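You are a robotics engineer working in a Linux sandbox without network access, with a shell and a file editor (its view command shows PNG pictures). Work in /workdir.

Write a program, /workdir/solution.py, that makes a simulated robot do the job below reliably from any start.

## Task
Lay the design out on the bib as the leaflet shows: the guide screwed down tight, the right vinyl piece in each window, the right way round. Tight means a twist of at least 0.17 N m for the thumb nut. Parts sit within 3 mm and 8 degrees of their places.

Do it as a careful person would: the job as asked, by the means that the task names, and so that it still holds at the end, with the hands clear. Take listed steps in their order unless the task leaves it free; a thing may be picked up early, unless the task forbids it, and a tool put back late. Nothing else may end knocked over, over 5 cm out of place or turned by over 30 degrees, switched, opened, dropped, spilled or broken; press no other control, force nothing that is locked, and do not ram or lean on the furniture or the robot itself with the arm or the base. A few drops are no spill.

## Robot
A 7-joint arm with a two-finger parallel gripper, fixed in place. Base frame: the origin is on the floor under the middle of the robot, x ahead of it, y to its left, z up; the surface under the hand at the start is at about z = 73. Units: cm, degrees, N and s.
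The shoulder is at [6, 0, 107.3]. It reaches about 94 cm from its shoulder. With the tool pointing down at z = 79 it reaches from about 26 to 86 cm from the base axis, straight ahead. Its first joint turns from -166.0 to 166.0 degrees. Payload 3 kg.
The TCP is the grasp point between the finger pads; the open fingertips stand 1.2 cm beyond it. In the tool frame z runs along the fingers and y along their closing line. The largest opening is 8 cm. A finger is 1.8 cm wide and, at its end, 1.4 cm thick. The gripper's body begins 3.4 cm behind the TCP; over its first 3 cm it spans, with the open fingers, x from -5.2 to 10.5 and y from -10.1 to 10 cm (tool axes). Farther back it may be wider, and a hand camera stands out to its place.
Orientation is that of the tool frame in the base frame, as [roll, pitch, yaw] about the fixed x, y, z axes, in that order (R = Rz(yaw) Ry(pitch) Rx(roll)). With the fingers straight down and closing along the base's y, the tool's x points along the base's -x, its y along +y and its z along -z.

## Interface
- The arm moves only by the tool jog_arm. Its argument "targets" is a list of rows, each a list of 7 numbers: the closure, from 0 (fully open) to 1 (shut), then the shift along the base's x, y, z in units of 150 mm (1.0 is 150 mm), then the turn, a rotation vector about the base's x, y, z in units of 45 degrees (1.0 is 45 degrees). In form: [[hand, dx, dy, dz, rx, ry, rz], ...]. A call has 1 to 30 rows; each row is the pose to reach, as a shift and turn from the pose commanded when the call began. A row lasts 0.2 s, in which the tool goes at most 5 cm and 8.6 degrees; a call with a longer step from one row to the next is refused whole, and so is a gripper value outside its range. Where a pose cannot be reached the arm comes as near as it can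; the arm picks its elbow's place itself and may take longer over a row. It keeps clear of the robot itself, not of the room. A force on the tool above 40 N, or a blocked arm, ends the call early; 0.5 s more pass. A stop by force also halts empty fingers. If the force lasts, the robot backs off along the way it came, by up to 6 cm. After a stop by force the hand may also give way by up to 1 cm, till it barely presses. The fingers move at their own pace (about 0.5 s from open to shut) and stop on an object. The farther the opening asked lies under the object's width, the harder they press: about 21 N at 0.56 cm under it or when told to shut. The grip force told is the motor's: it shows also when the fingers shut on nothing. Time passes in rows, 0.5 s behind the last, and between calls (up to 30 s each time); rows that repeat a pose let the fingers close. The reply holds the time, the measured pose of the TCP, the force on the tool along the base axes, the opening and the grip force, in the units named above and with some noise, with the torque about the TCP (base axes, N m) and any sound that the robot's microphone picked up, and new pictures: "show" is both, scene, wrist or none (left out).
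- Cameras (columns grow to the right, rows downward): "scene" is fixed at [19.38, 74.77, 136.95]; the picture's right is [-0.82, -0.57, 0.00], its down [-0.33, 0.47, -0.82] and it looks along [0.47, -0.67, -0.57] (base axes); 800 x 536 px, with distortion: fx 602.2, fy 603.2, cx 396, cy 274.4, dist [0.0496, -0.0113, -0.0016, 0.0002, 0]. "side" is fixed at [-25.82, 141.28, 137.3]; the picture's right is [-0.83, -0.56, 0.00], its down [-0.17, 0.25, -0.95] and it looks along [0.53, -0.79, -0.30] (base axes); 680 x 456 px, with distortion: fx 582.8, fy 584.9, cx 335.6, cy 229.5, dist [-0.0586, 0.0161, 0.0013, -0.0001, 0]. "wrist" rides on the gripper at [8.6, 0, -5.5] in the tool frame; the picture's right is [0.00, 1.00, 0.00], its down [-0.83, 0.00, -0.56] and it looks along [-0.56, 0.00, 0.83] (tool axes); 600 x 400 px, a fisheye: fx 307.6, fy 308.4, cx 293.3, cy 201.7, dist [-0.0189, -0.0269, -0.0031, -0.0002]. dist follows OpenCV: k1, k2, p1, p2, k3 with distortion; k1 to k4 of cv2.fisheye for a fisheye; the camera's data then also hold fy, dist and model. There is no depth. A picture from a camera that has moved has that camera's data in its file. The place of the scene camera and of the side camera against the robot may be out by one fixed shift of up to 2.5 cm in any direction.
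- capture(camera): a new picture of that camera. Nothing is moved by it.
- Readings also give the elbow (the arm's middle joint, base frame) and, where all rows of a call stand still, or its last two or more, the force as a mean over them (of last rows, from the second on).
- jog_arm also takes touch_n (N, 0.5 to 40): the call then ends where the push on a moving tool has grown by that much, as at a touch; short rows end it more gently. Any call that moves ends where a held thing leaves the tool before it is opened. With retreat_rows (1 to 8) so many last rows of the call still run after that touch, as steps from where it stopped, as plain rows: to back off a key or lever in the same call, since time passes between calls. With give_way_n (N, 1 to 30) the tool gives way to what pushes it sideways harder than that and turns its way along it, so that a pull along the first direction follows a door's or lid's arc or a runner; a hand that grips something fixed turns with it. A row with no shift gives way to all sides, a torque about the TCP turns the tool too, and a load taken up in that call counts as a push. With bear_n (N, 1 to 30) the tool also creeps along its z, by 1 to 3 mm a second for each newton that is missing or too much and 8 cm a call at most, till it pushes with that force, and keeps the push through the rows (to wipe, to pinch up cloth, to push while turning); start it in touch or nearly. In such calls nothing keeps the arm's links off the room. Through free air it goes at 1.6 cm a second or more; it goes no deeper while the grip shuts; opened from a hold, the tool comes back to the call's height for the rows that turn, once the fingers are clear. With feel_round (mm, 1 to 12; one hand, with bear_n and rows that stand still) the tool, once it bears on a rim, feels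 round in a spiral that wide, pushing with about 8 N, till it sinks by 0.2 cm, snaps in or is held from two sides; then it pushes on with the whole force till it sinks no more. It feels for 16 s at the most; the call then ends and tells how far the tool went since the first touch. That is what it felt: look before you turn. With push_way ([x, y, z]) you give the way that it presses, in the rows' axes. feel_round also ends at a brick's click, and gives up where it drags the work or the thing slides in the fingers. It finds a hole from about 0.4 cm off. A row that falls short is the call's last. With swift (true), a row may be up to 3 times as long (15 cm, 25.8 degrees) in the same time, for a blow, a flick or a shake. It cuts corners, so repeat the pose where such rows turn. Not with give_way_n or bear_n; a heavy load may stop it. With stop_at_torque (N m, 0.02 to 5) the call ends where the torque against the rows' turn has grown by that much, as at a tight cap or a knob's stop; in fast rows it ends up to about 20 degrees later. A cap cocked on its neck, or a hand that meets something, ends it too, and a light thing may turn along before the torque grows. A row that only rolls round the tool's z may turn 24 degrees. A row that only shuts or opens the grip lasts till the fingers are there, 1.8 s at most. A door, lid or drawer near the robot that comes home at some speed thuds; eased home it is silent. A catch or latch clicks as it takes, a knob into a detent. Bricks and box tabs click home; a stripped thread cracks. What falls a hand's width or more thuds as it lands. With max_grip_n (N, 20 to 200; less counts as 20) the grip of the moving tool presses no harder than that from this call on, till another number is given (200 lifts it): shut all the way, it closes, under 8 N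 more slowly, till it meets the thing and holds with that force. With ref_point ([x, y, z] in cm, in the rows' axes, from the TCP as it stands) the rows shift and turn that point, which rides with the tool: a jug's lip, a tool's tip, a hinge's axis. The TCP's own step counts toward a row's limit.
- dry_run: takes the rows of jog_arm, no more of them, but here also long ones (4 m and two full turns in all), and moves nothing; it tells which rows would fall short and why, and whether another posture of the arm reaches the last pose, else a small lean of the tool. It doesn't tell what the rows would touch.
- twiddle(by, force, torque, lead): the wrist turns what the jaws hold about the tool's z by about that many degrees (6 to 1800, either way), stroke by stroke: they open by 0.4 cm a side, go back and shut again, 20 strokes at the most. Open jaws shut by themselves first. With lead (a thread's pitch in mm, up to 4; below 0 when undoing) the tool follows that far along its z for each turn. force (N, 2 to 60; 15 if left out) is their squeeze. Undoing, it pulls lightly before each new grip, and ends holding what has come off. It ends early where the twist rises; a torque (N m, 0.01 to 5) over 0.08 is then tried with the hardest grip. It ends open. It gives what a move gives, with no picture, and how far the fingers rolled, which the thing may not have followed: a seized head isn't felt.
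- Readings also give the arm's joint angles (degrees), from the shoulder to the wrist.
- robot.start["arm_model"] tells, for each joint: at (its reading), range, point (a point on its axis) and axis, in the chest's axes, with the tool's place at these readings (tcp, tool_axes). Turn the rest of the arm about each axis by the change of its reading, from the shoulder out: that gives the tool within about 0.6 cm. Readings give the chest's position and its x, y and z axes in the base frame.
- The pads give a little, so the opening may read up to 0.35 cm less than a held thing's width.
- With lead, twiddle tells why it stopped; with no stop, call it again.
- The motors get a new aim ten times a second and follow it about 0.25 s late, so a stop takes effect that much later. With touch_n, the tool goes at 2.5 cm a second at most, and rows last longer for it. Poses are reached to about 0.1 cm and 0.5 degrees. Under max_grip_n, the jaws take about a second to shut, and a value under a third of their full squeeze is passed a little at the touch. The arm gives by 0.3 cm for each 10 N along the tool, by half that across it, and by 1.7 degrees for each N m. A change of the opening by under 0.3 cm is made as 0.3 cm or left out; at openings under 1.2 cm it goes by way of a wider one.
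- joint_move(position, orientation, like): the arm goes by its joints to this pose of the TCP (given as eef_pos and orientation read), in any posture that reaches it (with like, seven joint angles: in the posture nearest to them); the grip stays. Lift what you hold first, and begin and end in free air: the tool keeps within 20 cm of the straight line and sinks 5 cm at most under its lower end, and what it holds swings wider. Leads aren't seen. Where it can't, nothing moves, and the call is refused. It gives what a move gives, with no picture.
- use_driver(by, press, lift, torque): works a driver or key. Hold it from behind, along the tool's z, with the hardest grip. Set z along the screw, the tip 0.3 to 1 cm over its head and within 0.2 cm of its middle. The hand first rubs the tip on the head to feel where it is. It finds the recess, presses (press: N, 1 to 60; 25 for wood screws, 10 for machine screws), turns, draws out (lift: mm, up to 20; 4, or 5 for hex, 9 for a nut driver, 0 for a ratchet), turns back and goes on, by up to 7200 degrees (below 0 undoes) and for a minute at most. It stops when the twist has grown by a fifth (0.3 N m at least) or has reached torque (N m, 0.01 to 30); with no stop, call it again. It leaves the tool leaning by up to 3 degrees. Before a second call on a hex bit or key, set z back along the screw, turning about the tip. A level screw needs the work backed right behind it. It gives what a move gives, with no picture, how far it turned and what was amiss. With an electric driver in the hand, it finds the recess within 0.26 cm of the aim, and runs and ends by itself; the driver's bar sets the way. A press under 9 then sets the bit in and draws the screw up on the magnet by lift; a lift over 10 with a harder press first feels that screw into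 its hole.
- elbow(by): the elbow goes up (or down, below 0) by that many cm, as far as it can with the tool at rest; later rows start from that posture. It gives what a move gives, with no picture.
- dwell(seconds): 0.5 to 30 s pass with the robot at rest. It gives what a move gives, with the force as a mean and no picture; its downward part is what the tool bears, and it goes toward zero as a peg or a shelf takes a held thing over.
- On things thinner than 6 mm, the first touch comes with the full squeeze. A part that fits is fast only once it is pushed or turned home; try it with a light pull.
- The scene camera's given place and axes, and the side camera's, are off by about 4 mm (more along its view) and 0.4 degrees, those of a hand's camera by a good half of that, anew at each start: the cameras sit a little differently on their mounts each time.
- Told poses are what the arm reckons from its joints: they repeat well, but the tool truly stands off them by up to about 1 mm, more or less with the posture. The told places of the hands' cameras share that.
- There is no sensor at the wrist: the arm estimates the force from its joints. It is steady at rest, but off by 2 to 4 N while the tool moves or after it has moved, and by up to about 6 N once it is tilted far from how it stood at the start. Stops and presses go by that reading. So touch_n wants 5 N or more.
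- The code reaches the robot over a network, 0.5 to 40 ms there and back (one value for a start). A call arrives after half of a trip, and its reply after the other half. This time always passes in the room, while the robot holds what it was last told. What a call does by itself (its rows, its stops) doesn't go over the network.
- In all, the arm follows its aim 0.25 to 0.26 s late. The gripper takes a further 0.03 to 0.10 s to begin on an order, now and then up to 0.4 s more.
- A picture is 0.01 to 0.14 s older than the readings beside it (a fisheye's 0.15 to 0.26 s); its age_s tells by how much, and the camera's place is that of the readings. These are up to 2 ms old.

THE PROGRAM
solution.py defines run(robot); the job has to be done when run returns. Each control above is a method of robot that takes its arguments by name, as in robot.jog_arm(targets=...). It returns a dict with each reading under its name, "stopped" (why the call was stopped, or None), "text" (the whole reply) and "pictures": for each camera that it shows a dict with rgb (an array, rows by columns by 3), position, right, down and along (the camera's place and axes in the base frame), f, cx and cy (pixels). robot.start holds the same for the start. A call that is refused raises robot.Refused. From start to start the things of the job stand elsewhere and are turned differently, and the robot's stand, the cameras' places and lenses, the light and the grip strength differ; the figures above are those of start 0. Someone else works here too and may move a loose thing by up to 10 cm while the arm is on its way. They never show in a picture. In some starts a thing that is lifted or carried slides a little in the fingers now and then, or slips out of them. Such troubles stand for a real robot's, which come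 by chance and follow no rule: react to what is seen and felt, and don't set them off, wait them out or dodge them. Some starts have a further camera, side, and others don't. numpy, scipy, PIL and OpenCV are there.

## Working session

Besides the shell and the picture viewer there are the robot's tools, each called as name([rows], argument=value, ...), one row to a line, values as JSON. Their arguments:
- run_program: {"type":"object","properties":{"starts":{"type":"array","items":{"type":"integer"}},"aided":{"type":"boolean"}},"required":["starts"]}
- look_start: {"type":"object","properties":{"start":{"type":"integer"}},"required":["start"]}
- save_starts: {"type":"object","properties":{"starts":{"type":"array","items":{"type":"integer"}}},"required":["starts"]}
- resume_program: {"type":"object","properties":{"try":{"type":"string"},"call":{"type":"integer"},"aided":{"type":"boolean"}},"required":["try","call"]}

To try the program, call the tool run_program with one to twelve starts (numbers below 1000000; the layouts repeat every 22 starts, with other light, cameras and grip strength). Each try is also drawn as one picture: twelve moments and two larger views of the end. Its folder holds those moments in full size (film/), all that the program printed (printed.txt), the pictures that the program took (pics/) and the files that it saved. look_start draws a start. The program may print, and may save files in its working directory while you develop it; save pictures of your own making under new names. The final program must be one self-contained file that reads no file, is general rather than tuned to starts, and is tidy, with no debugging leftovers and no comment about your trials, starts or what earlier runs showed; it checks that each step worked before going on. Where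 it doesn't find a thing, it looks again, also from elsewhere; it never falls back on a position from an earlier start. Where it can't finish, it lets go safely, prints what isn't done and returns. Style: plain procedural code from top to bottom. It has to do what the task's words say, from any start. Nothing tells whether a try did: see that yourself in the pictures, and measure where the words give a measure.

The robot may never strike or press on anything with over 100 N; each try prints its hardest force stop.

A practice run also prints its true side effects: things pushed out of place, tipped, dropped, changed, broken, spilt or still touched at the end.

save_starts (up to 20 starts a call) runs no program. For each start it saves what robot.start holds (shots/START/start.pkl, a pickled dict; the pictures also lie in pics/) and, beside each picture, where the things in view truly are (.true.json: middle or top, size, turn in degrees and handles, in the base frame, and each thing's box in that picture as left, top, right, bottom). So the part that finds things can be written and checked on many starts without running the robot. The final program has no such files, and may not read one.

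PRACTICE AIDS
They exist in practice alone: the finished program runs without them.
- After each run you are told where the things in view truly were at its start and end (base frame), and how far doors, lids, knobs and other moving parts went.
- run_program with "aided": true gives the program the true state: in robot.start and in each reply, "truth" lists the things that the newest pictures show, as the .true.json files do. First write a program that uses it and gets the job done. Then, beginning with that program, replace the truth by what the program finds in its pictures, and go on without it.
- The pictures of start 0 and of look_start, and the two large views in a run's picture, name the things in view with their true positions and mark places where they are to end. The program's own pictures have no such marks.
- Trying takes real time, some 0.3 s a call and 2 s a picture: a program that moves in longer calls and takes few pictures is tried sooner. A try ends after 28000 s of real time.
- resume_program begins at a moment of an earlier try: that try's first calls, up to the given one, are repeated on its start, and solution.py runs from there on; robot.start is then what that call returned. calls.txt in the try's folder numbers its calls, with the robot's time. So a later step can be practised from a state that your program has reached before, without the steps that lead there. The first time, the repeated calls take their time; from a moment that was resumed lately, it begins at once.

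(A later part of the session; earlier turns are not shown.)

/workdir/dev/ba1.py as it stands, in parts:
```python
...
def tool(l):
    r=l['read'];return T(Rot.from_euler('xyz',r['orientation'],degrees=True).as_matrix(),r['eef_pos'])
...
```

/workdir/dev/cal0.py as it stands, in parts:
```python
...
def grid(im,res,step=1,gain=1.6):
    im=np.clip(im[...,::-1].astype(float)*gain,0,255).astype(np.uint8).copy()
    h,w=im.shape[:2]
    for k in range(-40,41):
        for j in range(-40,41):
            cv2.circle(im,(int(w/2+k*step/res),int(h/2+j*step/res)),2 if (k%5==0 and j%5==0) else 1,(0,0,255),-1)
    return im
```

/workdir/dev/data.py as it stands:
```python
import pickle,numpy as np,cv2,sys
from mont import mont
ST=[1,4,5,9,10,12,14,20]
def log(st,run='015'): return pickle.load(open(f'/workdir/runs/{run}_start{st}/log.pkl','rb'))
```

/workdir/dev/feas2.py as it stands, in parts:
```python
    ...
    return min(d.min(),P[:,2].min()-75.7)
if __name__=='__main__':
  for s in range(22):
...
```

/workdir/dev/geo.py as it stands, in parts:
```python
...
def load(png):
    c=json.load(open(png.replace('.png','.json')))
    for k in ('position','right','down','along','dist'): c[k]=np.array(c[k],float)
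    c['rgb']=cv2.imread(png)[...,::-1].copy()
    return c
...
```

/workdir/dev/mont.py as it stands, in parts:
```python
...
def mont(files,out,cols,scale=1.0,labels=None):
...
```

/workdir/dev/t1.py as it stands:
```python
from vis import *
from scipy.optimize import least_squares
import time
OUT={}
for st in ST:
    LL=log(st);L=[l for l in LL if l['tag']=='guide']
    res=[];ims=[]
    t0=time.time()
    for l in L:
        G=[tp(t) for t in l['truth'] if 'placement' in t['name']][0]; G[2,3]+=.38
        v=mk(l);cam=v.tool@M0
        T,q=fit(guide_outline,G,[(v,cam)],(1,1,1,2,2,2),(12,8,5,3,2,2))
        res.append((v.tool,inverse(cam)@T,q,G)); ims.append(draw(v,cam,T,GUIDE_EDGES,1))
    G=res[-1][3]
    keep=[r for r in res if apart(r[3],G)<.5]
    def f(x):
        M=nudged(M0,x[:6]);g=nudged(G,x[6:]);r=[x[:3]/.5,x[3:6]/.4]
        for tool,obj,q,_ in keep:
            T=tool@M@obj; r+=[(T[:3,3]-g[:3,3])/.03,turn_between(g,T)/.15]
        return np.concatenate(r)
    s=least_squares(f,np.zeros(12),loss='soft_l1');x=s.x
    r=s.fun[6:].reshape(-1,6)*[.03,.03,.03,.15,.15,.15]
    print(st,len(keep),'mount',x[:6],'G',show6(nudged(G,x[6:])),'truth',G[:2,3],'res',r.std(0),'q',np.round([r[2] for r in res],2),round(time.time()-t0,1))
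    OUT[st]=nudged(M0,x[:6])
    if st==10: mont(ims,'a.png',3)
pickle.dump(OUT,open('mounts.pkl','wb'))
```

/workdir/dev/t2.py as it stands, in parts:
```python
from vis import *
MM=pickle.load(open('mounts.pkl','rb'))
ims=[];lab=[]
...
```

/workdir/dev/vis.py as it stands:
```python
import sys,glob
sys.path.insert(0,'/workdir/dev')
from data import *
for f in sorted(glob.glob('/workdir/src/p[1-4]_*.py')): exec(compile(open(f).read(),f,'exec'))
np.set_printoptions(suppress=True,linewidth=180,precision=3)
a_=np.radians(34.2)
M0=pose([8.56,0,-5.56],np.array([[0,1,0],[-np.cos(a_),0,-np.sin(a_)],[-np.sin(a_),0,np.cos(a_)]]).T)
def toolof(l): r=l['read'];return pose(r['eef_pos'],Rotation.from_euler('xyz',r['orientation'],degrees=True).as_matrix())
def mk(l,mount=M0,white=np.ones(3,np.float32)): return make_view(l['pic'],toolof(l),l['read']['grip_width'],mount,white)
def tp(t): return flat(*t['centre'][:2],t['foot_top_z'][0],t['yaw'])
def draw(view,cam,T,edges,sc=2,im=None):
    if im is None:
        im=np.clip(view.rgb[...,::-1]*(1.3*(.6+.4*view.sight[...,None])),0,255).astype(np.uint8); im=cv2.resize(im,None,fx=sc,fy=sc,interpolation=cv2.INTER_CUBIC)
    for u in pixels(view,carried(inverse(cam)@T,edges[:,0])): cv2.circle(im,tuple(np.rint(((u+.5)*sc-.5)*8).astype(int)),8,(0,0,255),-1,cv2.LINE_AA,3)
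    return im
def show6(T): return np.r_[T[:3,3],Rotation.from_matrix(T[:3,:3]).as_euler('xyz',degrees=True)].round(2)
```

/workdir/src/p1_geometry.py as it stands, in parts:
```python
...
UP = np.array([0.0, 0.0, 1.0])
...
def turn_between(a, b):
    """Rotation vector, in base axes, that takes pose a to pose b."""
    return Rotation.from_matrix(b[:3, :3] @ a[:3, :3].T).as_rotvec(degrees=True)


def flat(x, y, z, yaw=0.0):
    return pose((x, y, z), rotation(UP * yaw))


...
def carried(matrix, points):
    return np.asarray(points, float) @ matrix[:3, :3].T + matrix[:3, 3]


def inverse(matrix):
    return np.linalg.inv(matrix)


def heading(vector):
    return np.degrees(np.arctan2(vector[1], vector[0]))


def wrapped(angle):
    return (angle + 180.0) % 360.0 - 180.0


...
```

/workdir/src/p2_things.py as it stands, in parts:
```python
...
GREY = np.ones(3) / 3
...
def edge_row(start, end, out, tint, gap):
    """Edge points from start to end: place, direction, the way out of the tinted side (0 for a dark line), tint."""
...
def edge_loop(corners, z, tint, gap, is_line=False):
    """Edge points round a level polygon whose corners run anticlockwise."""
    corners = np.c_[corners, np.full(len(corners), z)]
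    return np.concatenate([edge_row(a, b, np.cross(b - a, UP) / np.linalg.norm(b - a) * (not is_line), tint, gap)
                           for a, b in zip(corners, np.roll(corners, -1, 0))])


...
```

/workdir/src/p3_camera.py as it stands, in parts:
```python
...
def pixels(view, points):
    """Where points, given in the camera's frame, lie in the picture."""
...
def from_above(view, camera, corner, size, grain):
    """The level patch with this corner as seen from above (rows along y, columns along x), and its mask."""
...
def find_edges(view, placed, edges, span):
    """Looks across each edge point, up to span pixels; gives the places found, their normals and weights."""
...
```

View /workdir/dev/a.png

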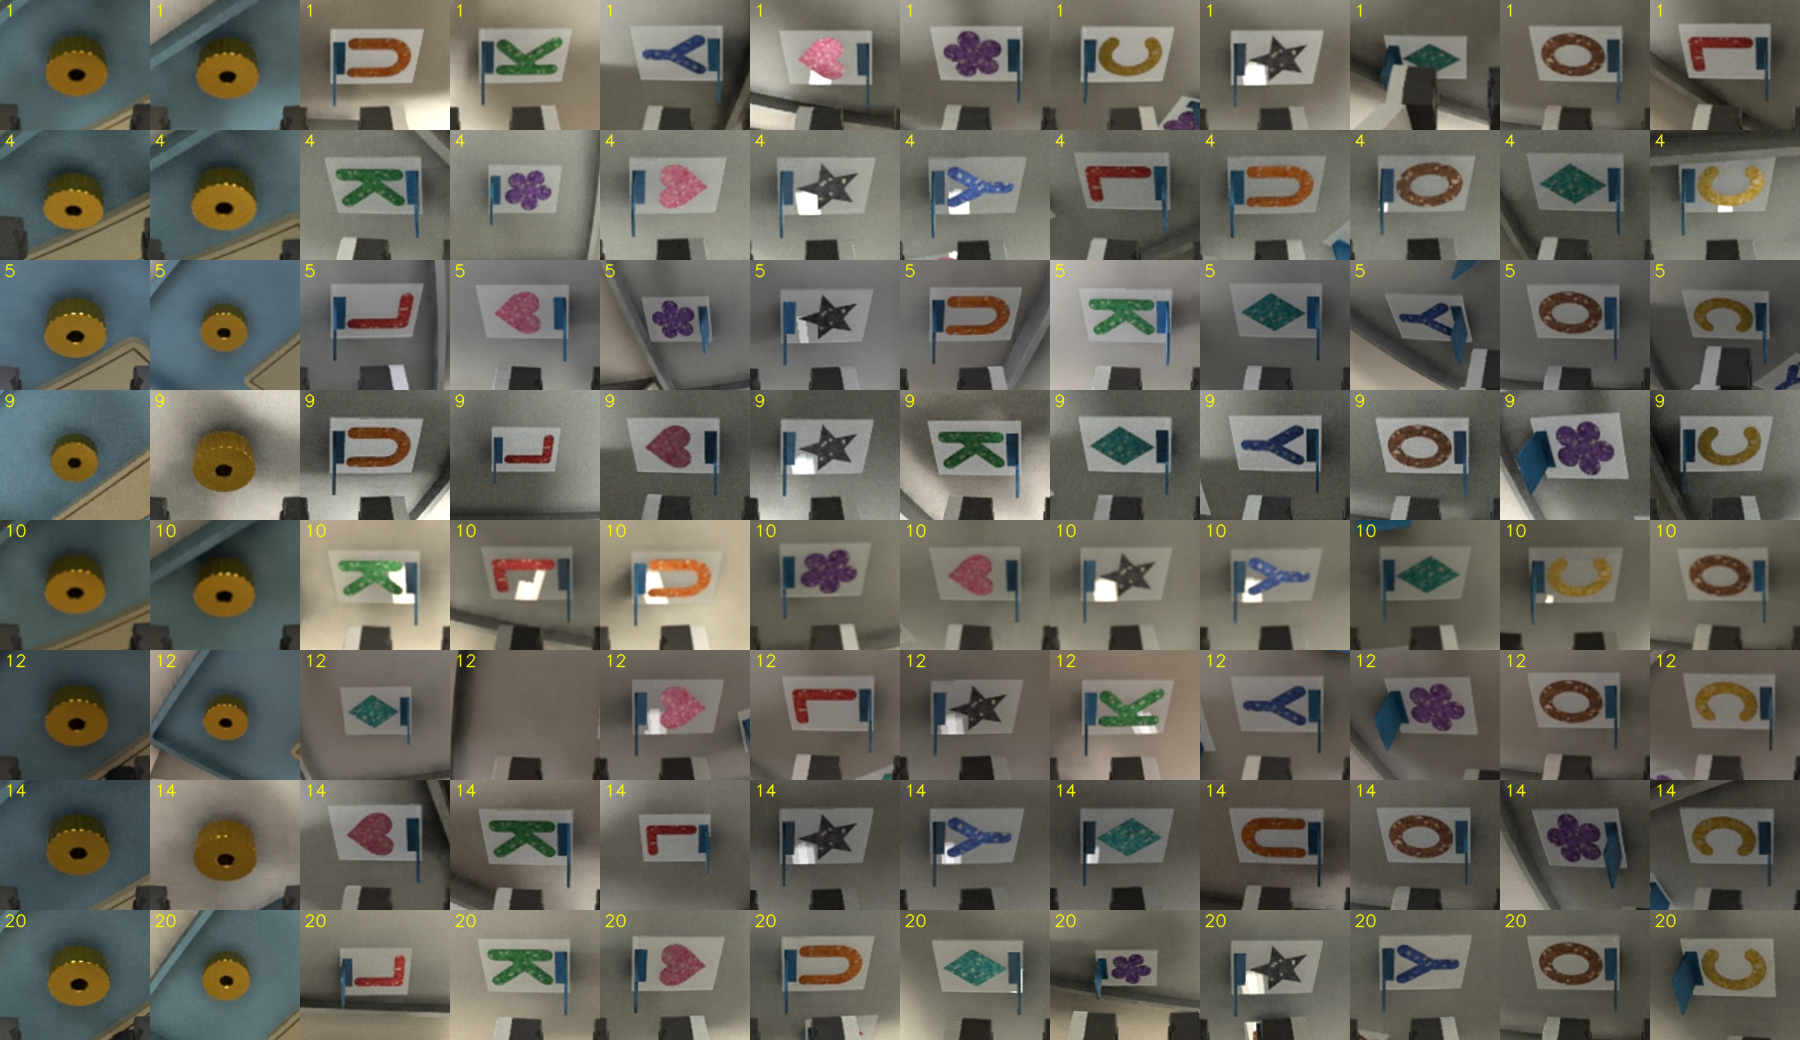

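```bash
cd /workdir/dev; cat > t3.py <<'E'
from vis import *
import colorsys
MM=pickle.load(open('mounts.pkl','rb'))
FILM=edge_loop(box(0,0,1.5,1.9),0,GREY*2,.2)
acc={};cols={};POSES=[];W={}
for st in ST:
    LL=log(st);L=[l for l in LL if 'vinyl' in l['tag']]
    w=np.median(np.concatenate([l['pic']['rgb'][100:250,150:450].reshape(-1,3) for l in LL[:4]]),0); w=(w/w.mean()).astype(np.float32); W[st]=w
    print(st,w)
    G={}
    for l in L: G.setdefault(l['tag'],[]).append(l)
    for tag,ls in G.items():
        n,x,y,z,yaw=tag.split('|');T0=flat(float(x),float(y),float(z)+.05,float(yaw))
        shots=[(v,v.tool@MM[st]) for v in (mk(l,MM[st],w) for l in ls)]
        T,q=fit(lambda e:FILM,T0,shots,(.2,.2,.2,.01,.01,2),(5,3,2,2))
        if q<.6: print('  low',tag,round(q,2)); continue
        v,cam=shots[-1]
        im,m=from_above(v,inverse(T)@cam,np.array([-2,-2.3,0]),(4,4.6),.01)
        name=n.split()[1]
        px=im[100:340,80:320].reshape(-1,3);sat=(px.max(1)-px.min(1))/px.max(1);c=np.median(px[sat>np.percentile(sat,85)],0)
        h=colorsys.rgb_to_hsv(*c)[0]*360
        if name=='letter': name='L' if (h<12 or h>340) else 'U' if h<35 else 'C' if h<70 else 'K' if h<170 else 'Y'
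        POSES.append((st,tag,name,T,len(ls)))
        cols.setdefault(name,[]).append(np.r_[c,h])
        if len(ls)>1:
            acc.setdefault(name,[]).append(im/np.median(im[50:60,60:340])*160)
pickle.dump((POSES,W),open('poses.pkl','wb'))
D=np.array([np.r_[T[:3,3]-[float(a) for a in tag.split('|')[1:4]],wrapped(heading(T[:3,0])-float(tag.split('|')[4]))] for st,tag,n,T,k in POSES if k>1])
print(D.mean(0),D.std(0))
for n in cols: c=np.array(cols[n]);print(n,len(c),'rgb',np.median(c[:,:3],0).round(),'hue',np.sort(c[:,3]).round(),'sat',np.sort(1-c[:,:3].min(1)/c[:,:3].max(1)).round(2))
A={n:np.median(a,0) for n,a in acc.items()};pickle.dump(A,open('glyphs.pkl','wb'))
ims=[]
for n,a in A.items():
    im=np.clip(a[::-1,:,::-1],0,255).astype(np.uint8).copy()
    for i in range(-4,5):
        for j in range(-4,5): cv2.circle(im,(200+50*i,229-50*j),1,(0,0,255) if i%2==0 and j%2==0 else (0,0,0),-1)
    ims.append(im)
mont(ims,'a.png',5,1,list(A))
E
python t3.py
```

```text
1 [1.068 1.016 0.916]
  low vinyl letter|75.7|-13.4|73.5|13.0 0.47
  low vinyl flower motif|78.2|-19.9|73.5|47.0 0.41
  low vinyl letter|72.0|-21.5|73.5|156.0 0.53
  low vinyl ring motif|66.4|-30.2|73.5|-85.0 0.5
  low vinyl letter|75.2|-33.1|73.5|-45.0 0.47
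4 [1.049 1.025 0.926]
  low vinyl letter|81.5|-16.1|73.5|-36.0 0.55
  low vinyl ring motif|66.4|-20.2|73.5|-85.0 0.42
  low vinyl diamond motif|79.3|-22.0|73.5|-9.0 0.46
  low vinyl letter|73.0|-23.8|73.5|-95.0 0.46
5 [1.041 1.    0.959]
  low vinyl heart motif|66.4|-25.8|73.5|-80.0 0.49
  low vinyl ring motif|66.4|-40.2|73.5|-85.0 0.43
9 [1.038 1.014 0.948]
  low vinyl diamond motif|65.8|-28.7|73.5|-13.0 0.51
  low vinyl letter|79.4|-31.3|73.5|-5.0 0.53
  low vinyl letter|72.9|-37.8|73.5|163.0 0.49
10 [1.094 1.023 0.883]
  low vinyl letter|78.4|-13.9|73.5|106.0 0.49
  low vinyl flower motif|80.0|-19.3|73.5|169.0 0.49
  low vinyl heart motif|72.8|-19.4|73.5|59.0 0.59
  low vinyl star motif|59.2|-23.0|73.5|-98.0 0.59
12 [1.086 1.005 0.91 ]
  low vinyl letter|57.4|-26.4|73.5|-73.0 0.52
  low vinyl letter|79.0|-31.7|73.5|46.0 0.47
  low vinyl letter|72.7|-41.9|73.5|52.0 0.47
14 [1.053 1.012 0.935]
  low vinyl heart motif|69.1|-18.3|73.5|-19.0 0.51
20 [1.074 1.026 0.899]
[-0.064  0.018  0.13  -0.024] [0.049 0.08  0.078 0.31 ]
U 7 rgb [80. 42. 15.] hue [24. 24. 24. 25. 25. 25. 25.] sat [0.73 0.8  0.8  0.81 0.82 0.83 0.87]
K 8 rgb [32. 68. 40.] hue [129. 132. 133. 136. 136. 137. 138. 141.] sat [0.49 0.51 0.52 0.55 0.56 0.57 0.57 0.58]
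heart 5 rgb [104.  57.  77.] hue [335. 335. 336. 336. 340.] sat [0.42 0.45 0.45 0.47 0.49]
star 7 rgb [56. 58. 64.] hue [218. 220. 222. 225. 226. 228. 229.] sat [0.11 0.12 0.13 0.13 0.13 0.14 0.14]
diamond 6 rgb [22. 52. 52.] hue [175. 180. 182. 183. 184. 184.] sat [0.59 0.59 0.59 0.6  0.61 0.68]
flower 6 rgb [42. 27. 55.] hue [269. 269. 271. 271. 273. 274.] sat [0.49 0.5  0.52 0.52 0.53 0.54]
Y 6 rgb [27. 38. 72.] hue [224. 225. 225. 225. 225. 225.] sat [0.58 0.59 0.59 0.62 0.64 0.66]
L 4 rgb [72. 22. 22.] hue [  0.   1. 359. 360.] sat [0.64 0.68 0.71 0.72]
C 4 rgb [63. 51. 18.] hue [43. 44. 44. 44.] sat [0.64 0.7  0.74 0.74]
ring 5 rgb [47. 31. 22.] hue [21. 21. 22. 22. 23.] sat [0.49 0.52 0.53 0.54 0.55]
```

View /workdir/dev/a.png

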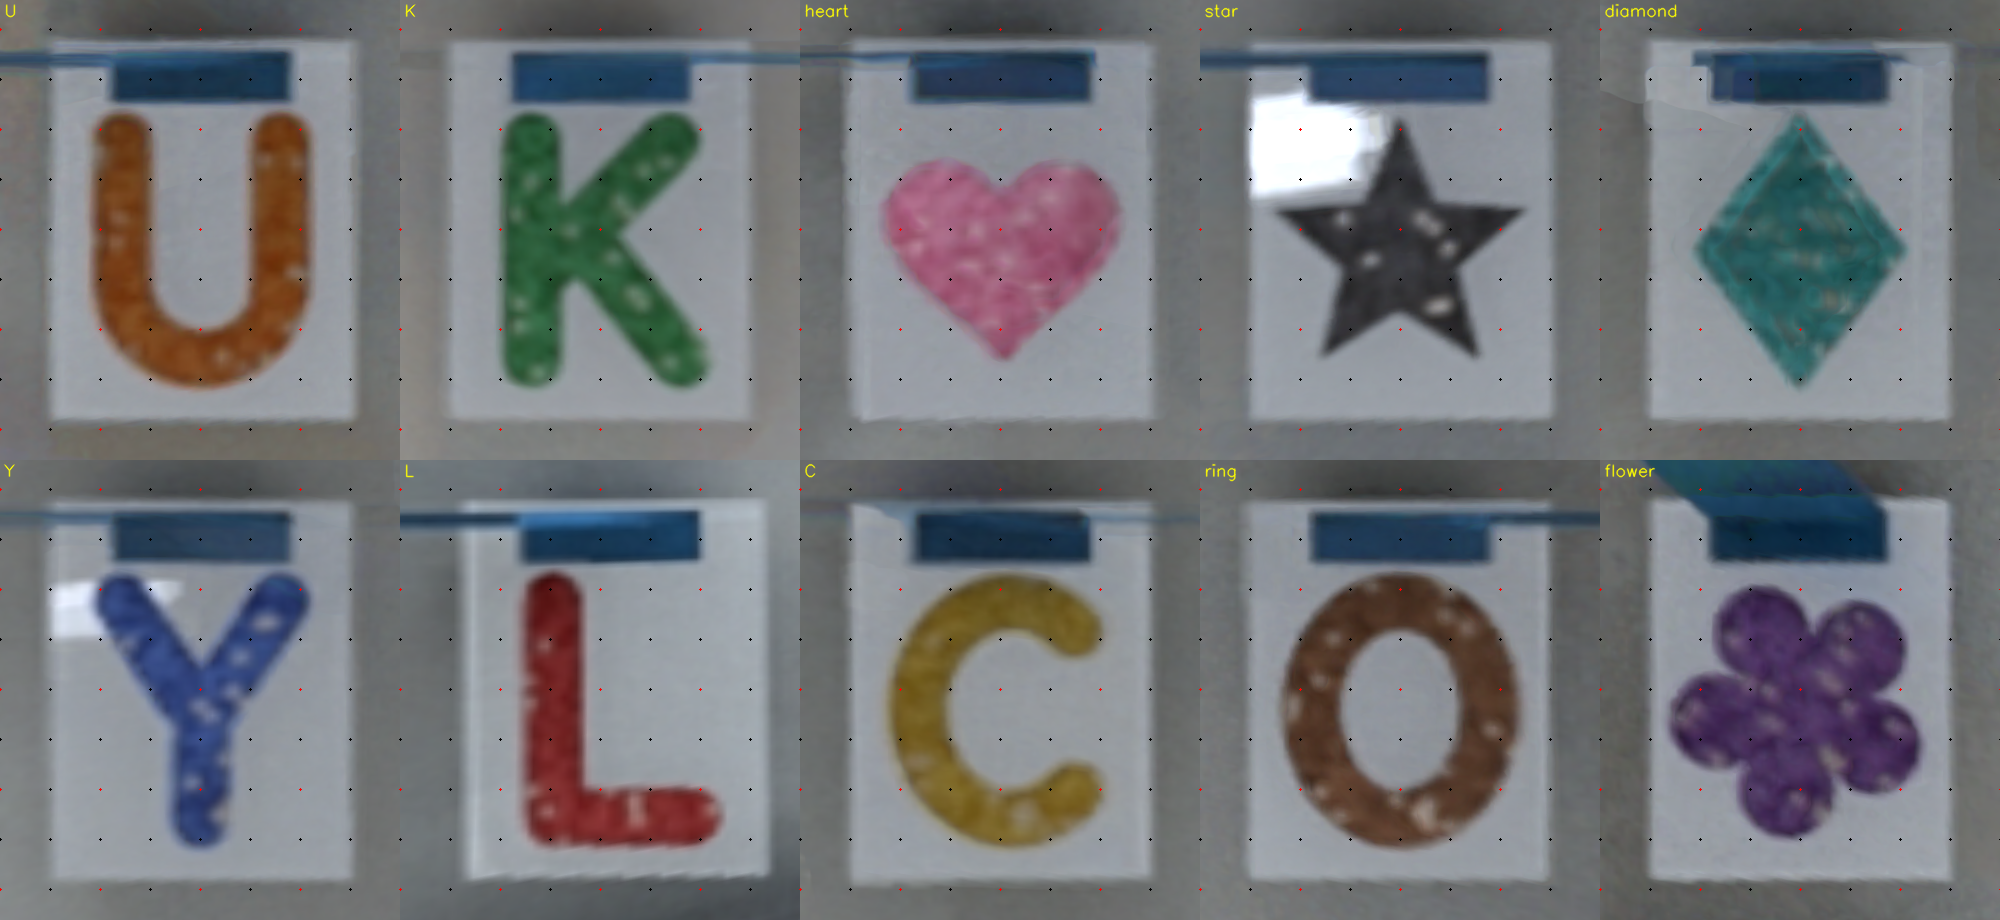

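```bash
cd /workdir/dev; cat >> ../src/p2_things.py <<'E'

def arc(x, y, half_x, half_y, start=0, end=360, count=25):
    angles = np.radians(np.linspace(start, end, count))
    return np.c_[x + half_x * np.cos(angles), y + half_y * np.sin(angles)]


# A piece's frame lies under the middle of its film, with the upright tab toward +y.
FILM = np.array([(-1.5, -1.9, 0.0), (1.5, 1.9, 0.1)])
TAB_FOOT = np.array([(-0.9, 1.29, 0.1), (0.9, 1.79, 0.14)])
TAB = np.array([(-0.9, 1.69, 0.1), (0.9, 1.79, 2.0)])
TAB_HUE = 205
# Per piece: hue, saturation, and strokes as (pen radius, points); a pen radius of 0 fills a polygon.
GLYPHS = {
    'L': (0, 0.7, [(0.28, [(-0.5, 0.88), (-0.5, -1.3), (0.8, -1.3)])]),
    'U': (25, 0.8, [(0.28, [(-0.8, 0.88), *arc(0, -0.5, 0.8, 0.8, 180, 360), (0.8, 0.88)])]),
    'C': (44, 0.7, [(0.28, arc(0.1, -0.2, 0.92, 1.1, 45, 315))]),
    'K': (135, 0.55, [(0.28, [(-0.68, 0.88), (-0.68, -1.3)]), (0.28, [(0.7, 0.88), (-0.68, -0.42)]),
                      (0.28, [(-0.25, 0.0), (0.8, -1.3)])]),
    'Y': (225, 0.6, [(0.28, [(-0.8, 0.88), (0, -0.2), (0.8, 0.88)]), (0.28, [(0, -0.2), (0, -1.3)])]),
    'flower': (271, 0.5, [(0.48, [petal, (0, -0.2)]) for petal in arc(0, -0.2, 0.82, 0.82, 45, 333, 5)]),
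    'heart': (336, 0.45, [(0, [(0, -1.32), *arc(0.57, 0.08, 0.62, 0.62, -40, 156), *arc(-0.57, 0.08, 0.62, 0.62, 24, 220)])]),
    'diamond': (180, 0.6, [(0, [(0, 1.2), (-1.08, -0.2), (0, -1.6), (1.08, -0.2)])]),
    'ring': (21, 0.5, [(0.28, arc(0, -0.2, 0.88, 1.1, count=37))]),
}


def hue_tint(hue):
    """Weights of red, green and blue that measure how strong this hue is; grey gives 0."""
    return np.cos(np.radians(hue - np.array([0, 120, 240])))


def glyph_mask(name, grain):
    """The glyph on a square 6 cm wide (rows along y, columns along x)."""
    mask = np.zeros((round(6 / grain) + 1,) * 2, np.uint8)
    for radius, points in GLYPHS[name][2]:
        points = np.rint((np.array(points) + 3) / grain).astype(np.int32)
        if radius:
            cv2.polylines(mask, [points], False, 1, round(2 * radius / grain))
        else:
            cv2.fillPoly(mask, [points], 1)
    return mask


def glyph_edges(name, grain=0.005):
    mask, edges = glyph_mask(name, grain), []
    for contour in cv2.findContours(mask, cv2.RETR_LIST, cv2.CHAIN_APPROX_NONE)[0]:
        line = np.c_[contour[:, 0] * grain - 3, np.full(len(contour), FILM[1, 2])]
        for back, point, ahead in zip(*(np.roll(line, k, 0)[::24] for k in (20, 0, -20))):
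            way = (ahead - back) / np.linalg.norm(ahead - back)
            if np.linalg.norm(np.cross(point - back, way)) < 0.025:
                edges.append((point, way, np.cross(UP, way), hue_tint(GLYPHS[name][0])))
    return np.array(edges)


GLYPH_EDGES = {name: glyph_edges(name) for name in GLYPHS}


def silhouette(block, eye, tint, gap):
    """Edge points along the outline of a block (two opposite corners) as seen from eye."""
    axes, rows = np.eye(3), []
    for along, a, b in ((0, 1, 2), (1, 2, 0), (2, 0, 1)):
        for end_a, end_b in ((0, 0), (0, 1), (1, 0), (1, 1)):
            corner = block[0, along] * axes[along] + block[end_a, a] * axes[a] + block[end_b, b] * axes[b]
            faces = (2 * end_a - 1) * axes[a], (2 * end_b - 1) * axes[b]
            length = block[1, along] - block[0, along]
            if length > 0.3 and (faces[0] @ (eye - corner) > 0) != (faces[1] @ (eye - corner) > 0):
                rows.append(edge_row(corner, corner + length * axes[along], sum(faces), tint, gap))
    return np.concatenate(rows)


def behind(block, eye, points, margin):
    """Which points a block, grown by margin, hides from eye."""
    times = (block[:, None] + np.array([-margin, margin])[:, None, None] - eye) / (points - eye + 1e-9)
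    return times.min(0).max(1) < np.minimum(times.max(0).min(1), 1)


def piece_outline(name):
    def outline(eye):
        low = np.concatenate([GLYPH_EDGES[name], silhouette(FILM, eye, 1.5 * GREY, 0.3),
                              silhouette(TAB_FOOT, eye, hue_tint(TAB_HUE), 0.15)])
        tab = silhouette(TAB, eye, hue_tint(TAB_HUE), 0.2)
        return np.concatenate([low[~behind(TAB, eye, low[:, 0], 0.06)], tab[tab[:, 0, 2] > 0.7]])
    return outline

E
cat > t4.py <<'E'
from vis import *
MM=pickle.load(open('mounts.pkl','rb'))
POSES,W=pickle.load(open('poses.pkl','rb'))
from functools import lru_cache
LOG={st:log(st) for st in ST}
def letter(v,cam,T0):
    im,m=from_above(v,inverse(T0)@cam,np.array([-1.2,-1.5,0.1]),(2.4,2.6),.04)
    hsv=cv2.cvtColor(im/255,cv2.COLOR_RGB2HSV).reshape(-1,3);k=hsv[:,1]>.4
    if k.mean()<.1: return None
    return max('LUCKY',key=lambda n:(abs(wrapped(hsv[k,0]-GLYPHS[n][0]))<9).sum())
OBS=[]
for st in ST:
    G={}
    for l in LOG[st]:
        if 'vinyl' in l['tag'] and 'star' not in l['tag']: G.setdefault(l['tag'],[]).append(l)
    for tag,ls in G.items():
        n,x,y,z,yaw=tag.split('|');T0=flat(float(x),float(y),float(z),float(yaw))
        shots=[(v,v.tool@MM[st]) for v in (mk(l,MM[st],W[st]) for l in ls)]
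        name=n.split()[1]
        if name=='letter': name=letter(*shots[-1],T0)
        if name: OBS.append((st,name,T0,shots))
if __name__=='__main__':
    import matplotlib; matplotlib.use('Agg'); import matplotlib.pyplot as plt
    PT={};R=[];GR={}
    for st,name,T0,shots in OBS:
        T,q=fit(piece_outline(name),T0,shots,(.2,.2,.2,.01,.01,2),(6,4,2,2))
        T1,q1=fit(piece_outline(name),T,shots[-1:],(.3,.3,.3,.01,.01,2),(2,2))
        R.append(np.r_[T[:3,3]-T0[:3,3],turn_between(T0,T)[2],q,T1[:3,3]-T[:3,3]])
        if q<.75: print(st,name,R[-1])
        for v,cam in shots[-1:]:
            pl=inverse(cam)@T;eye=inverse(pl)[:3,3];E=piece_outline(name)(eye)
            f,n,w,seen=find_edges(v,pl,E,2)
            at=pixels(v,carried(pl,E[:,0]));o=E[:,2]/np.linalg.norm(E[:,2],axis=1,keepdims=True)
            isg=np.all(np.isclose(E[:,3],hue_tint(GLYPHS[name][0])),1)
            sc=((pixels(v,carried(pl,E[:,0]+.01*o))-at)*n).sum(1)/.01
            d=((f-at)*n).sum(1)
            for e,dd,ss,ww,g in zip(E,d,sc,w,isg):
                if ww<=0: continue
                if g: PT.setdefault(name,{}).setdefault(tuple(e[[0,2],:2].ravel().round(4)),[]).append(dd/ss)
                else:
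                    s=np.sign(eye[0]);key=('film' if e[3,0]>0 else 'foot' if e[0,2]<.5 else 'tab',int(np.argmax(abs(e[1]))),tuple(int(a) for a in e[2]*[s,1,1]))
                    GR.setdefault(key,[]).append((dd,ww))
    R=np.array(R);print(len(R),R.mean(0),R.std(0))
    for k in sorted(GR): g=np.array(GR[k]);print(k,len(g),np.median(g,0).round(2),g[:,0].std().round(2))
    pickle.dump(PT,open('pt.pkl','wb'))
    fig,ax=plt.subplots(2,5,figsize=(20,9))
    for a,(n,P) in zip(ax.ravel(),PT.items()):
        K=np.array(list(P));d=np.array([np.median(v) for v in P.values()])
        a.plot(K[:,0],K[:,1],'k.');a.plot(*(K[:,:2]+K[:,2:]*d[:,None]*5).T,'r.');a.set_title(f'{n} {d.mean():.3f} {d.std():.3f}');a.set_aspect(1);a.grid()
    plt.tight_layout();plt.savefig('a.png',dpi=85)
E
python t4.py
```

```text
Traceback (most recent call last):
  File "/workdir/dev/t4.py", line 23, in <module>
    import matplotlib; matplotlib.use('Agg'); import matplotlib.pyplot as plt
    ^^^^^^^^^^^^^^^^^
ModuleNotFoundError: No module named 'matplotlib'
```

```bash
cd /workdir/dev; python - <<'E'
s=open('t4.py').read()
s=s.replace("    import matplotlib; matplotlib.use('Agg'); import matplotlib.pyplot as plt\n","")
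s=s[:s.index("    fig,ax")]+'''    from scipy.optimize import least_squares
    def seg(P,pts):
        pts=np.array(pts,float);a,b=pts[:-1],pts[1:];d=b-a
        t=np.clip(((P[:,None]-a)*d).sum(2)/((d*d).sum(1)+1e-12),0,1)
        return np.linalg.norm(P[:,None]-a-t[...,None]*d,axis=2).min(1)
    def sdf(P,parts):
        o=[]
        for r,pts in parts:
            if r: o.append(seg(P,pts)-r)
            else:
                pts=np.array(pts,float);sg=np.array([-cv2.pointPolygonTest(pts.astype(np.float32),tuple(map(float,p)),False) for p in P])
                o.append(seg(P,np.r_[pts,pts[:1]])*np.where(sg<0,-1,1))
        return np.min(o,0)
    F={'L':([.28,-.5,.88,-1.3,.8],lambda r,a,b,c,d:[(r,[(a,b),(a,c),(d,c)])]),
       'U':([.28,.8,.88,-.5,.8,0],lambda r,a,b,c,d,e:[(r,[(e-a,b),*arc(e,c,a,d,180,360),(e+a,b)])]),
       'C':([.28,.1,-.2,.92,1.1,45],lambda r,a,b,c,d,e:[(r,arc(a,b,c,d,e,360-e))]),
       'K':([.28,-.68,.88,-1.3,.7,-.42,-.25,.8],lambda r,a,b,c,d,e,f,g:[(r,[(a,b),(a,c)]),(r,[(d,b),(a,e)]),(r,[(f,0),(g,c)])]),
       'Y':([.28,.8,.88,-.2,-1.3,0],lambda r,a,b,c,d,e:[(r,[(e-a,b),(e,c),(e+a,b)]),(r,[(e,c),(e,d)])]),
       'flower':([.48,0,-.2,.82,45],lambda r,a,b,c,d:[(r,[p,(a,b)]) for p in arc(a,b,c,c,d,d+288,5)]),
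       'heart':([-1.32,.57,.08,.62,-40,0],lambda a,b,c,d,e,f:[(0,[(f,a),*arc(f+b,c,d,d,e,156),*arc(f-b,c,d,d,24,180-e)])]),
       'diamond':([1.2,1.08,-.2,-1.6,0],lambda a,b,c,d,e:[(0,[(e,a),(e-b,c),(e,d),(e+b,c)])]),
       'ring':([.28,0,-.2,.88,1.1],lambda r,a,b,c,d:[(r,arc(a,b,c,d,count=37))])}
    for n,P in PT.items():
        K=np.array(list(P));d=np.array([np.median(v) for v in P.values()]);Q=K[:,:2]+K[:,2:]*d[:,None]
        s=least_squares(lambda x:sdf(Q,F[n][1](*x)),F[n][0],loss='soft_l1',f_scale=.01,diff_step=1e-3,x_scale='jac')
        print(n,len(K),'now %.3f %.3f'%(d.mean(),d.std()),s.x,'rms %.3f'%s.fun.std())
'''
open('t4.py','w').write(s)
E
python t4.py
```

```text
1 U [-0.008  0.016  0.015 -0.118  0.701 -0.039  0.005  0.046]
1 K [-0.056  0.122 -0.172  0.031  0.534  0.004 -0.02   0.013]
1 Y [-0.031  0.062 -0.181  0.34   0.355 -0.005  0.003  0.   ]
1 heart [-0.054  0.04  -0.004  0.711  0.531 -0.01   0.094 -0.085]
1 flower [-0.057  0.057 -0.165 -0.677  0.364 -0.061 -0.043  0.077]
1 C [ 0.11   0.059 -0.184 -1.779  0.41  -0.156  0.04   0.163]
1 diamond [-0.06   0.052  0.066  0.4    0.584  0.054  0.031 -0.046]
1 ring [ 0.031 -0.016 -0.157  0.343  0.478  0.024  0.127  0.122]
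1 L [-0.025  0.062 -0.114 -0.761  0.387 -0.072  0.065  0.002]
4 K [-0.051  0.012  0.039  0.434  0.735  0.001 -0.003 -0.003]
4 flower [-0.062 -0.035  0.067 -0.226  0.693 -0.008 -0.002  0.011]
4 heart [-0.087  0.058 -0.105 -0.024  0.645  0.005 -0.075  0.076]
4 Y [-0.064  0.023 -0.025  0.009  0.628 -0.005 -0.027  0.03 ]
4 L [-0.082 -0.067 -0.193 -0.167  0.384 -0.057  0.032 -0.003]
4 U [-0.04   0.03  -0.005  0.333  0.723 -0.048 -0.034  0.058]
4 ring [-0.081  0.127 -0.254  0.146  0.449  0.029 -0.12   0.114]
4 diamond [ 0.114 -0.011 -0.318  0.334  0.41  -0.205  0.069  0.223]
4 C [-0.059  0.004 -0.103 -0.193  0.452 -0.019 -0.073  0.067]
5 L [-0.009  0.064 -0.191 -0.747  0.517 -0.04  -0.002  0.027]
5 heart [-0.063 -0.077 -0.333  0.277  0.514 -0.038  0.141  0.138]
5 flower [-0.027  0.04  -0.101  0.386  0.737  0.003  0.004 -0.007]
5 U [ 0.002  0.044 -0.084 -0.419  0.734 -0.02   0.02   0.023]
5 diamond [-0.01   0.078 -0.1   -0.744  0.554  0.099 -0.051 -0.05 ]
5 Y [-0.108  0.048  0.083  0.412  0.676  0.067  0.02  -0.053]
5 ring [-0.036 -0.05  -0.316  0.363  0.46  -0.019  0.203  0.198]
5 C [-0.094  0.086 -0.026  0.027  0.676  0.022 -0.009 -0.021]
9 U [ 0.042  0.075 -0.108 -0.349  0.689 -0.088 -0.069  0.114]
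9 L [-0.072  0.004  0.189 -0.559  0.605 -0.04  -0.009  0.049]
9 heart [-0.03  -0.025 -0.009 -0.516  0.596 -0.041  0.006  0.03 ]
9 K [-0.051 -0.015  0.138  0.02   0.695 -0.01  -0.002  0.008]
9 diamond [ 0.     0.005 -0.1   -0.653  0.548 -0.09   0.044  0.103]
9 Y [ 0.002  0.029 -0.16  -1.229  0.457 -0.114  0.024  0.114]
9 ring [-0.068  0.004 -0.024 -0.077  0.632 -0.003  0.067  0.06 ]
9 flower [-0.056 -0.042  0.04   0.187  0.617  0.01   0.02  -0.025]
9 C [ 0.078  0.024 -0.213 -1.868  0.44  -0.12   0.031  0.126]
10 K [-0.052 -0.123  0.123  0.409  0.483  0.011  0.016 -0.007]
10 L [-0.105 -0.025 -0.209  0.097  0.361 -0.007 -0.015  0.028]
10 U [-0.021  0.049 -0.008  0.064  0.565 -0.013  0.031 -0.025]
10 flower [-0.023 -0.031 -0.055 -0.125  0.412  0.037 -0.001 -0.065]
10 heart [ 0.039  0.07  -0.218  0.2    0.558 -0.065 -0.066  0.074]
10 Y [-0.029  0.009 -0.078  0.078  0.513 -0.003 -0.028  0.034]
10 diamond [ 0.15  -0.023 -0.307 -0.194  0.355 -0.06  -0.     0.041]
10 C [-0.012 -0.061 -0.009  0.108  0.625 -0.012  0.048 -0.041]
10 ring [-0.054 -0.021 -0.116  0.599  0.62  -0.005  0.089  0.07 ]
12 diamond [-0.033  0.106 -0.074  0.167  0.612  0.013  0.016 -0.028]
12 heart [-0.057  0.165 -0.163  0.195  0.457 -0.042 -0.023  0.033]
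12 L [-0.105  0.1   -0.171 -0.557  0.403 -0.012 -0.     0.01 ]
12 K [-0.053  0.107 -0.057 -0.369  0.699  0.001  0.023 -0.02 ]
12 Y [-0.039  0.128 -0.088 -0.132  0.559 -0.052 -0.001  0.052]
12 flower [-0.022  0.13  -0.232  0.049  0.612  0.007  0.018 -0.018]
12 ring [-0.034 -0.004 -0.34  -1.885  0.449 -0.002  0.166  0.145]
12 C [-0.011  0.101 -0.139 -0.828  0.327  0.035 -0.001  0.014]
14 heart [ 0.062  0.016 -0.165 -1.285  0.435 -0.121  0.043  0.064]
14 K [ 0.006  0.094  0.012 -0.761  0.677 -0.054 -0.033  0.066]
14 L [-0.094  0.15  -0.029 -0.243  0.629  0.002 -0.004 -0.003]
14 Y [-0.043  0.056 -0.043  0.004  0.586 -0.005 -0.038  0.032]
14 diamond [-0.054  0.079 -0.11   0.034  0.575 -0.02   0.006 -0.01 ]
14 U [-0.054  0.081  0.049 -0.62   0.691  0.033  0.005 -0.036]
14 ring [-0.015  0.076  0.032  0.095  0.723 -0.003 -0.026 -0.026]
14 flower [-0.064  0.035  0.033 -0.228  0.622  0.02   0.041 -0.039]
14 C [-0.101 -0.01   0.024 -0.496  0.62   0.005  0.041 -0.043]
20 L [-0.044  0.099  0.117  0.025  0.643 -0.003  0.033 -0.015]
20 K [-0.046  0.064  0.038 -0.373  0.701 -0.005  0.003  0.001]
20 heart [ 0.037  0.12  -0.172 -0.397  0.667 -0.094 -0.015  0.09 ]
20 U [-0.047  0.114 -0.097  0.254  0.692 -0.071 -0.017  0.073]
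20 diamond [-0.095  0.24  -0.26  -0.427  0.599 -0.018 -0.048  0.039]
20 flower [-0.036  0.101 -0.1    0.457  0.581 -0.002  0.     0.002]
20 Y [ 0.003  0.043 -0.185 -0.39   0.541 -0.018  0.04   0.034]
20 ring [-0.034  0.127 -0.082  0.198  0.632 -0.003  0.043  0.037]
20 C [-0.001  0.154 -0.123 -0.455  0.659 -0.04  -0.024  0.051]
71 [-0.03   0.045 -0.09  -0.194  0.567 -0.022  0.012  0.033] [0.051 0.065 0.117 0.544 0.115 0.049 0.053 0.061]
('film', 0, (0, -1, -1)) 20 [0.58 1.  ] 0.26
('film', 0, (0, -1, 1)) 516 [0.2 1. ] 0.34
('film', 0, (0, 1, -1)) 115 [0.36 1.  ] 0.43
('film', 0, (0, 1, 1)) 331 [0.14 1.  ] 0.5
('film', 1, (-1, 0, 1)) 661 [-0.11  1.  ] 0.32
('film', 1, (1, 0, -1)) 551 [-0.11  1.  ] 0.46
('foot', 0, (0, -1, -1)) 37 [-0.21  1.  ] 0.35
('foot', 0, (0, -1, 1)) 296 [-0.03  1.  ] 0.46
('foot', 1, (-1, 0, 1)) 22 [-0.65  1.  ] 0.32
('foot', 1, (1, 0, -1)) 75 [-0.04  1.  ] 0.44
('tab', 0, (0, -1, 1)) 174 [0.45 1.  ] 0.5
('tab', 0, (0, 1, 1)) 254 [0.25 1.  ] 0.45
('tab', 2, (-1, -1, 0)) 109 [0.37 1.  ] 0.42
('tab', 2, (-1, 1, 0)) 77 [0.24 1.  ] 0.38
('tab', 2, (1, -1, 0)) 79 [0.54 0.91] 0.64
('tab', 2, (1, 1, 0)) 136 [0.02 1.  ] 0.36
U 95 now 0.004 0.012 [ 0.283  0.802  0.89  -0.477  0.829  0.007] rms 0.009
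K 81 now 0.002 0.014 [ 0.283 -0.688  0.868 -1.297  0.69  -0.501 -0.215  0.789] rms 0.010
Y 62 now -0.000 0.018 [ 0.276  0.788  0.874 -0.281 -1.302  0.002] rms 0.011
heart 47 now -0.005 0.013 [ -1.338   0.568   0.079   0.613 -44.39   -0.003] rms 0.011
flower 62 now -0.010 0.017 [ 0.46  -0.006 -0.202  0.835 45.062] rms 0.015
C 82 now 0.001 0.010 [ 0.284  0.105 -0.202  0.926  1.097 47.152] rms 0.008
diamond 42 now -0.005 0.017 [ 1.192  1.059 -0.184 -1.623 -0.006] rms 0.016
ring 95 now 0.006 0.013 [ 0.285 -0.01  -0.206  0.886  1.098] rms 0.008
L 65 now -0.004 0.018 [ 0.275 -0.516  0.871 -1.298  0.808] rms 0.012
```

```bash
cd /workdir/dev; cat > t5.py <<'E'
from t4 import *
ims=[];lab=[]
for st,name,T0,shots in OBS:
    if st not in (1,12) or len(shots)<2: continue
    r=[]
    for v,cam in shots:
        T,q=fit(piece_outline(name),T0,[(v,cam)],(.5,.5,.01,.01,.01,2),(8,6,4,2,2))
        r.append((T,q))
        im=draw(v,cam,T,piece_outline(name)((inverse(T)@cam)[:3,3]),2)
        u=pixels(v,carried(inverse(cam),T[:3,3]+UP*.5))
        ims.append(cv2.getRectSubPix(im,(260,220),tuple(map(float,u*2))));lab.append(f'{st} {q:.2f}')
    print(st,name,r[0][0][:3,3]-T0[:3,3],r[1][0][:3,3]-T0[:3,3],np.round([r[0][1],r[1][1]],2))
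mont(ims,'a.png',7,1,lab)
E
python t5.py
```

```text
1 U [ 0.003 -0.01   0.002] [ 0.004  0.049 -0.001] [0.67 0.77]
1 K [-0.006  0.047 -0.001] [ 0.037 -0.035  0.002] [0.63 0.61]
1 Y [0.019 0.06  0.005] [-0.185  0.074 -0.009] [0.58 0.58]
1 heart [-0.005  0.026  0.003] [-0.078  0.046  0.001] [0.63 0.59]
1 flower [-0.049  0.071 -0.001] [-0.179 -0.025 -0.007] [0.55 0.55]
1 C [0.077 0.03  0.007] [-0.065  0.099 -0.   ] [0.65 0.68]
1 diamond [-0.034  0.067 -0.001] [0.014 0.096 0.001] [0.67 0.73]
1 ring [0.005 0.043 0.005] [0.065 0.145 0.002] [0.63 0.7 ]
1 L [-0.028  0.139  0.003] [-0.222  0.279 -0.009] [0.51 0.56]
12 heart [-0.004  0.066 -0.001] [-0.101  0.048 -0.011] [0.69 0.71]
12 L [-0.154  0.018  0.004] [-0.289 -0.041 -0.009] [0.56 0.59]
12 K [-0.046  0.059 -0.002] [-0.069  0.069 -0.006] [0.74 0.67]
12 Y [-0.065  0.141  0.001] [-0.122  0.128 -0.006] [0.62 0.56]
12 flower [-0.094  0.022 -0.005] [-0.165  0.02  -0.01 ] [0.45 0.43]
12 ring [ 0.001  0.153 -0.   ] [-0.036  0.317 -0.011] [0.72 0.51]
12 C [-0.082  0.061 -0.002] [-0.329 -0.102 -0.006] [0.69 0.49]
```

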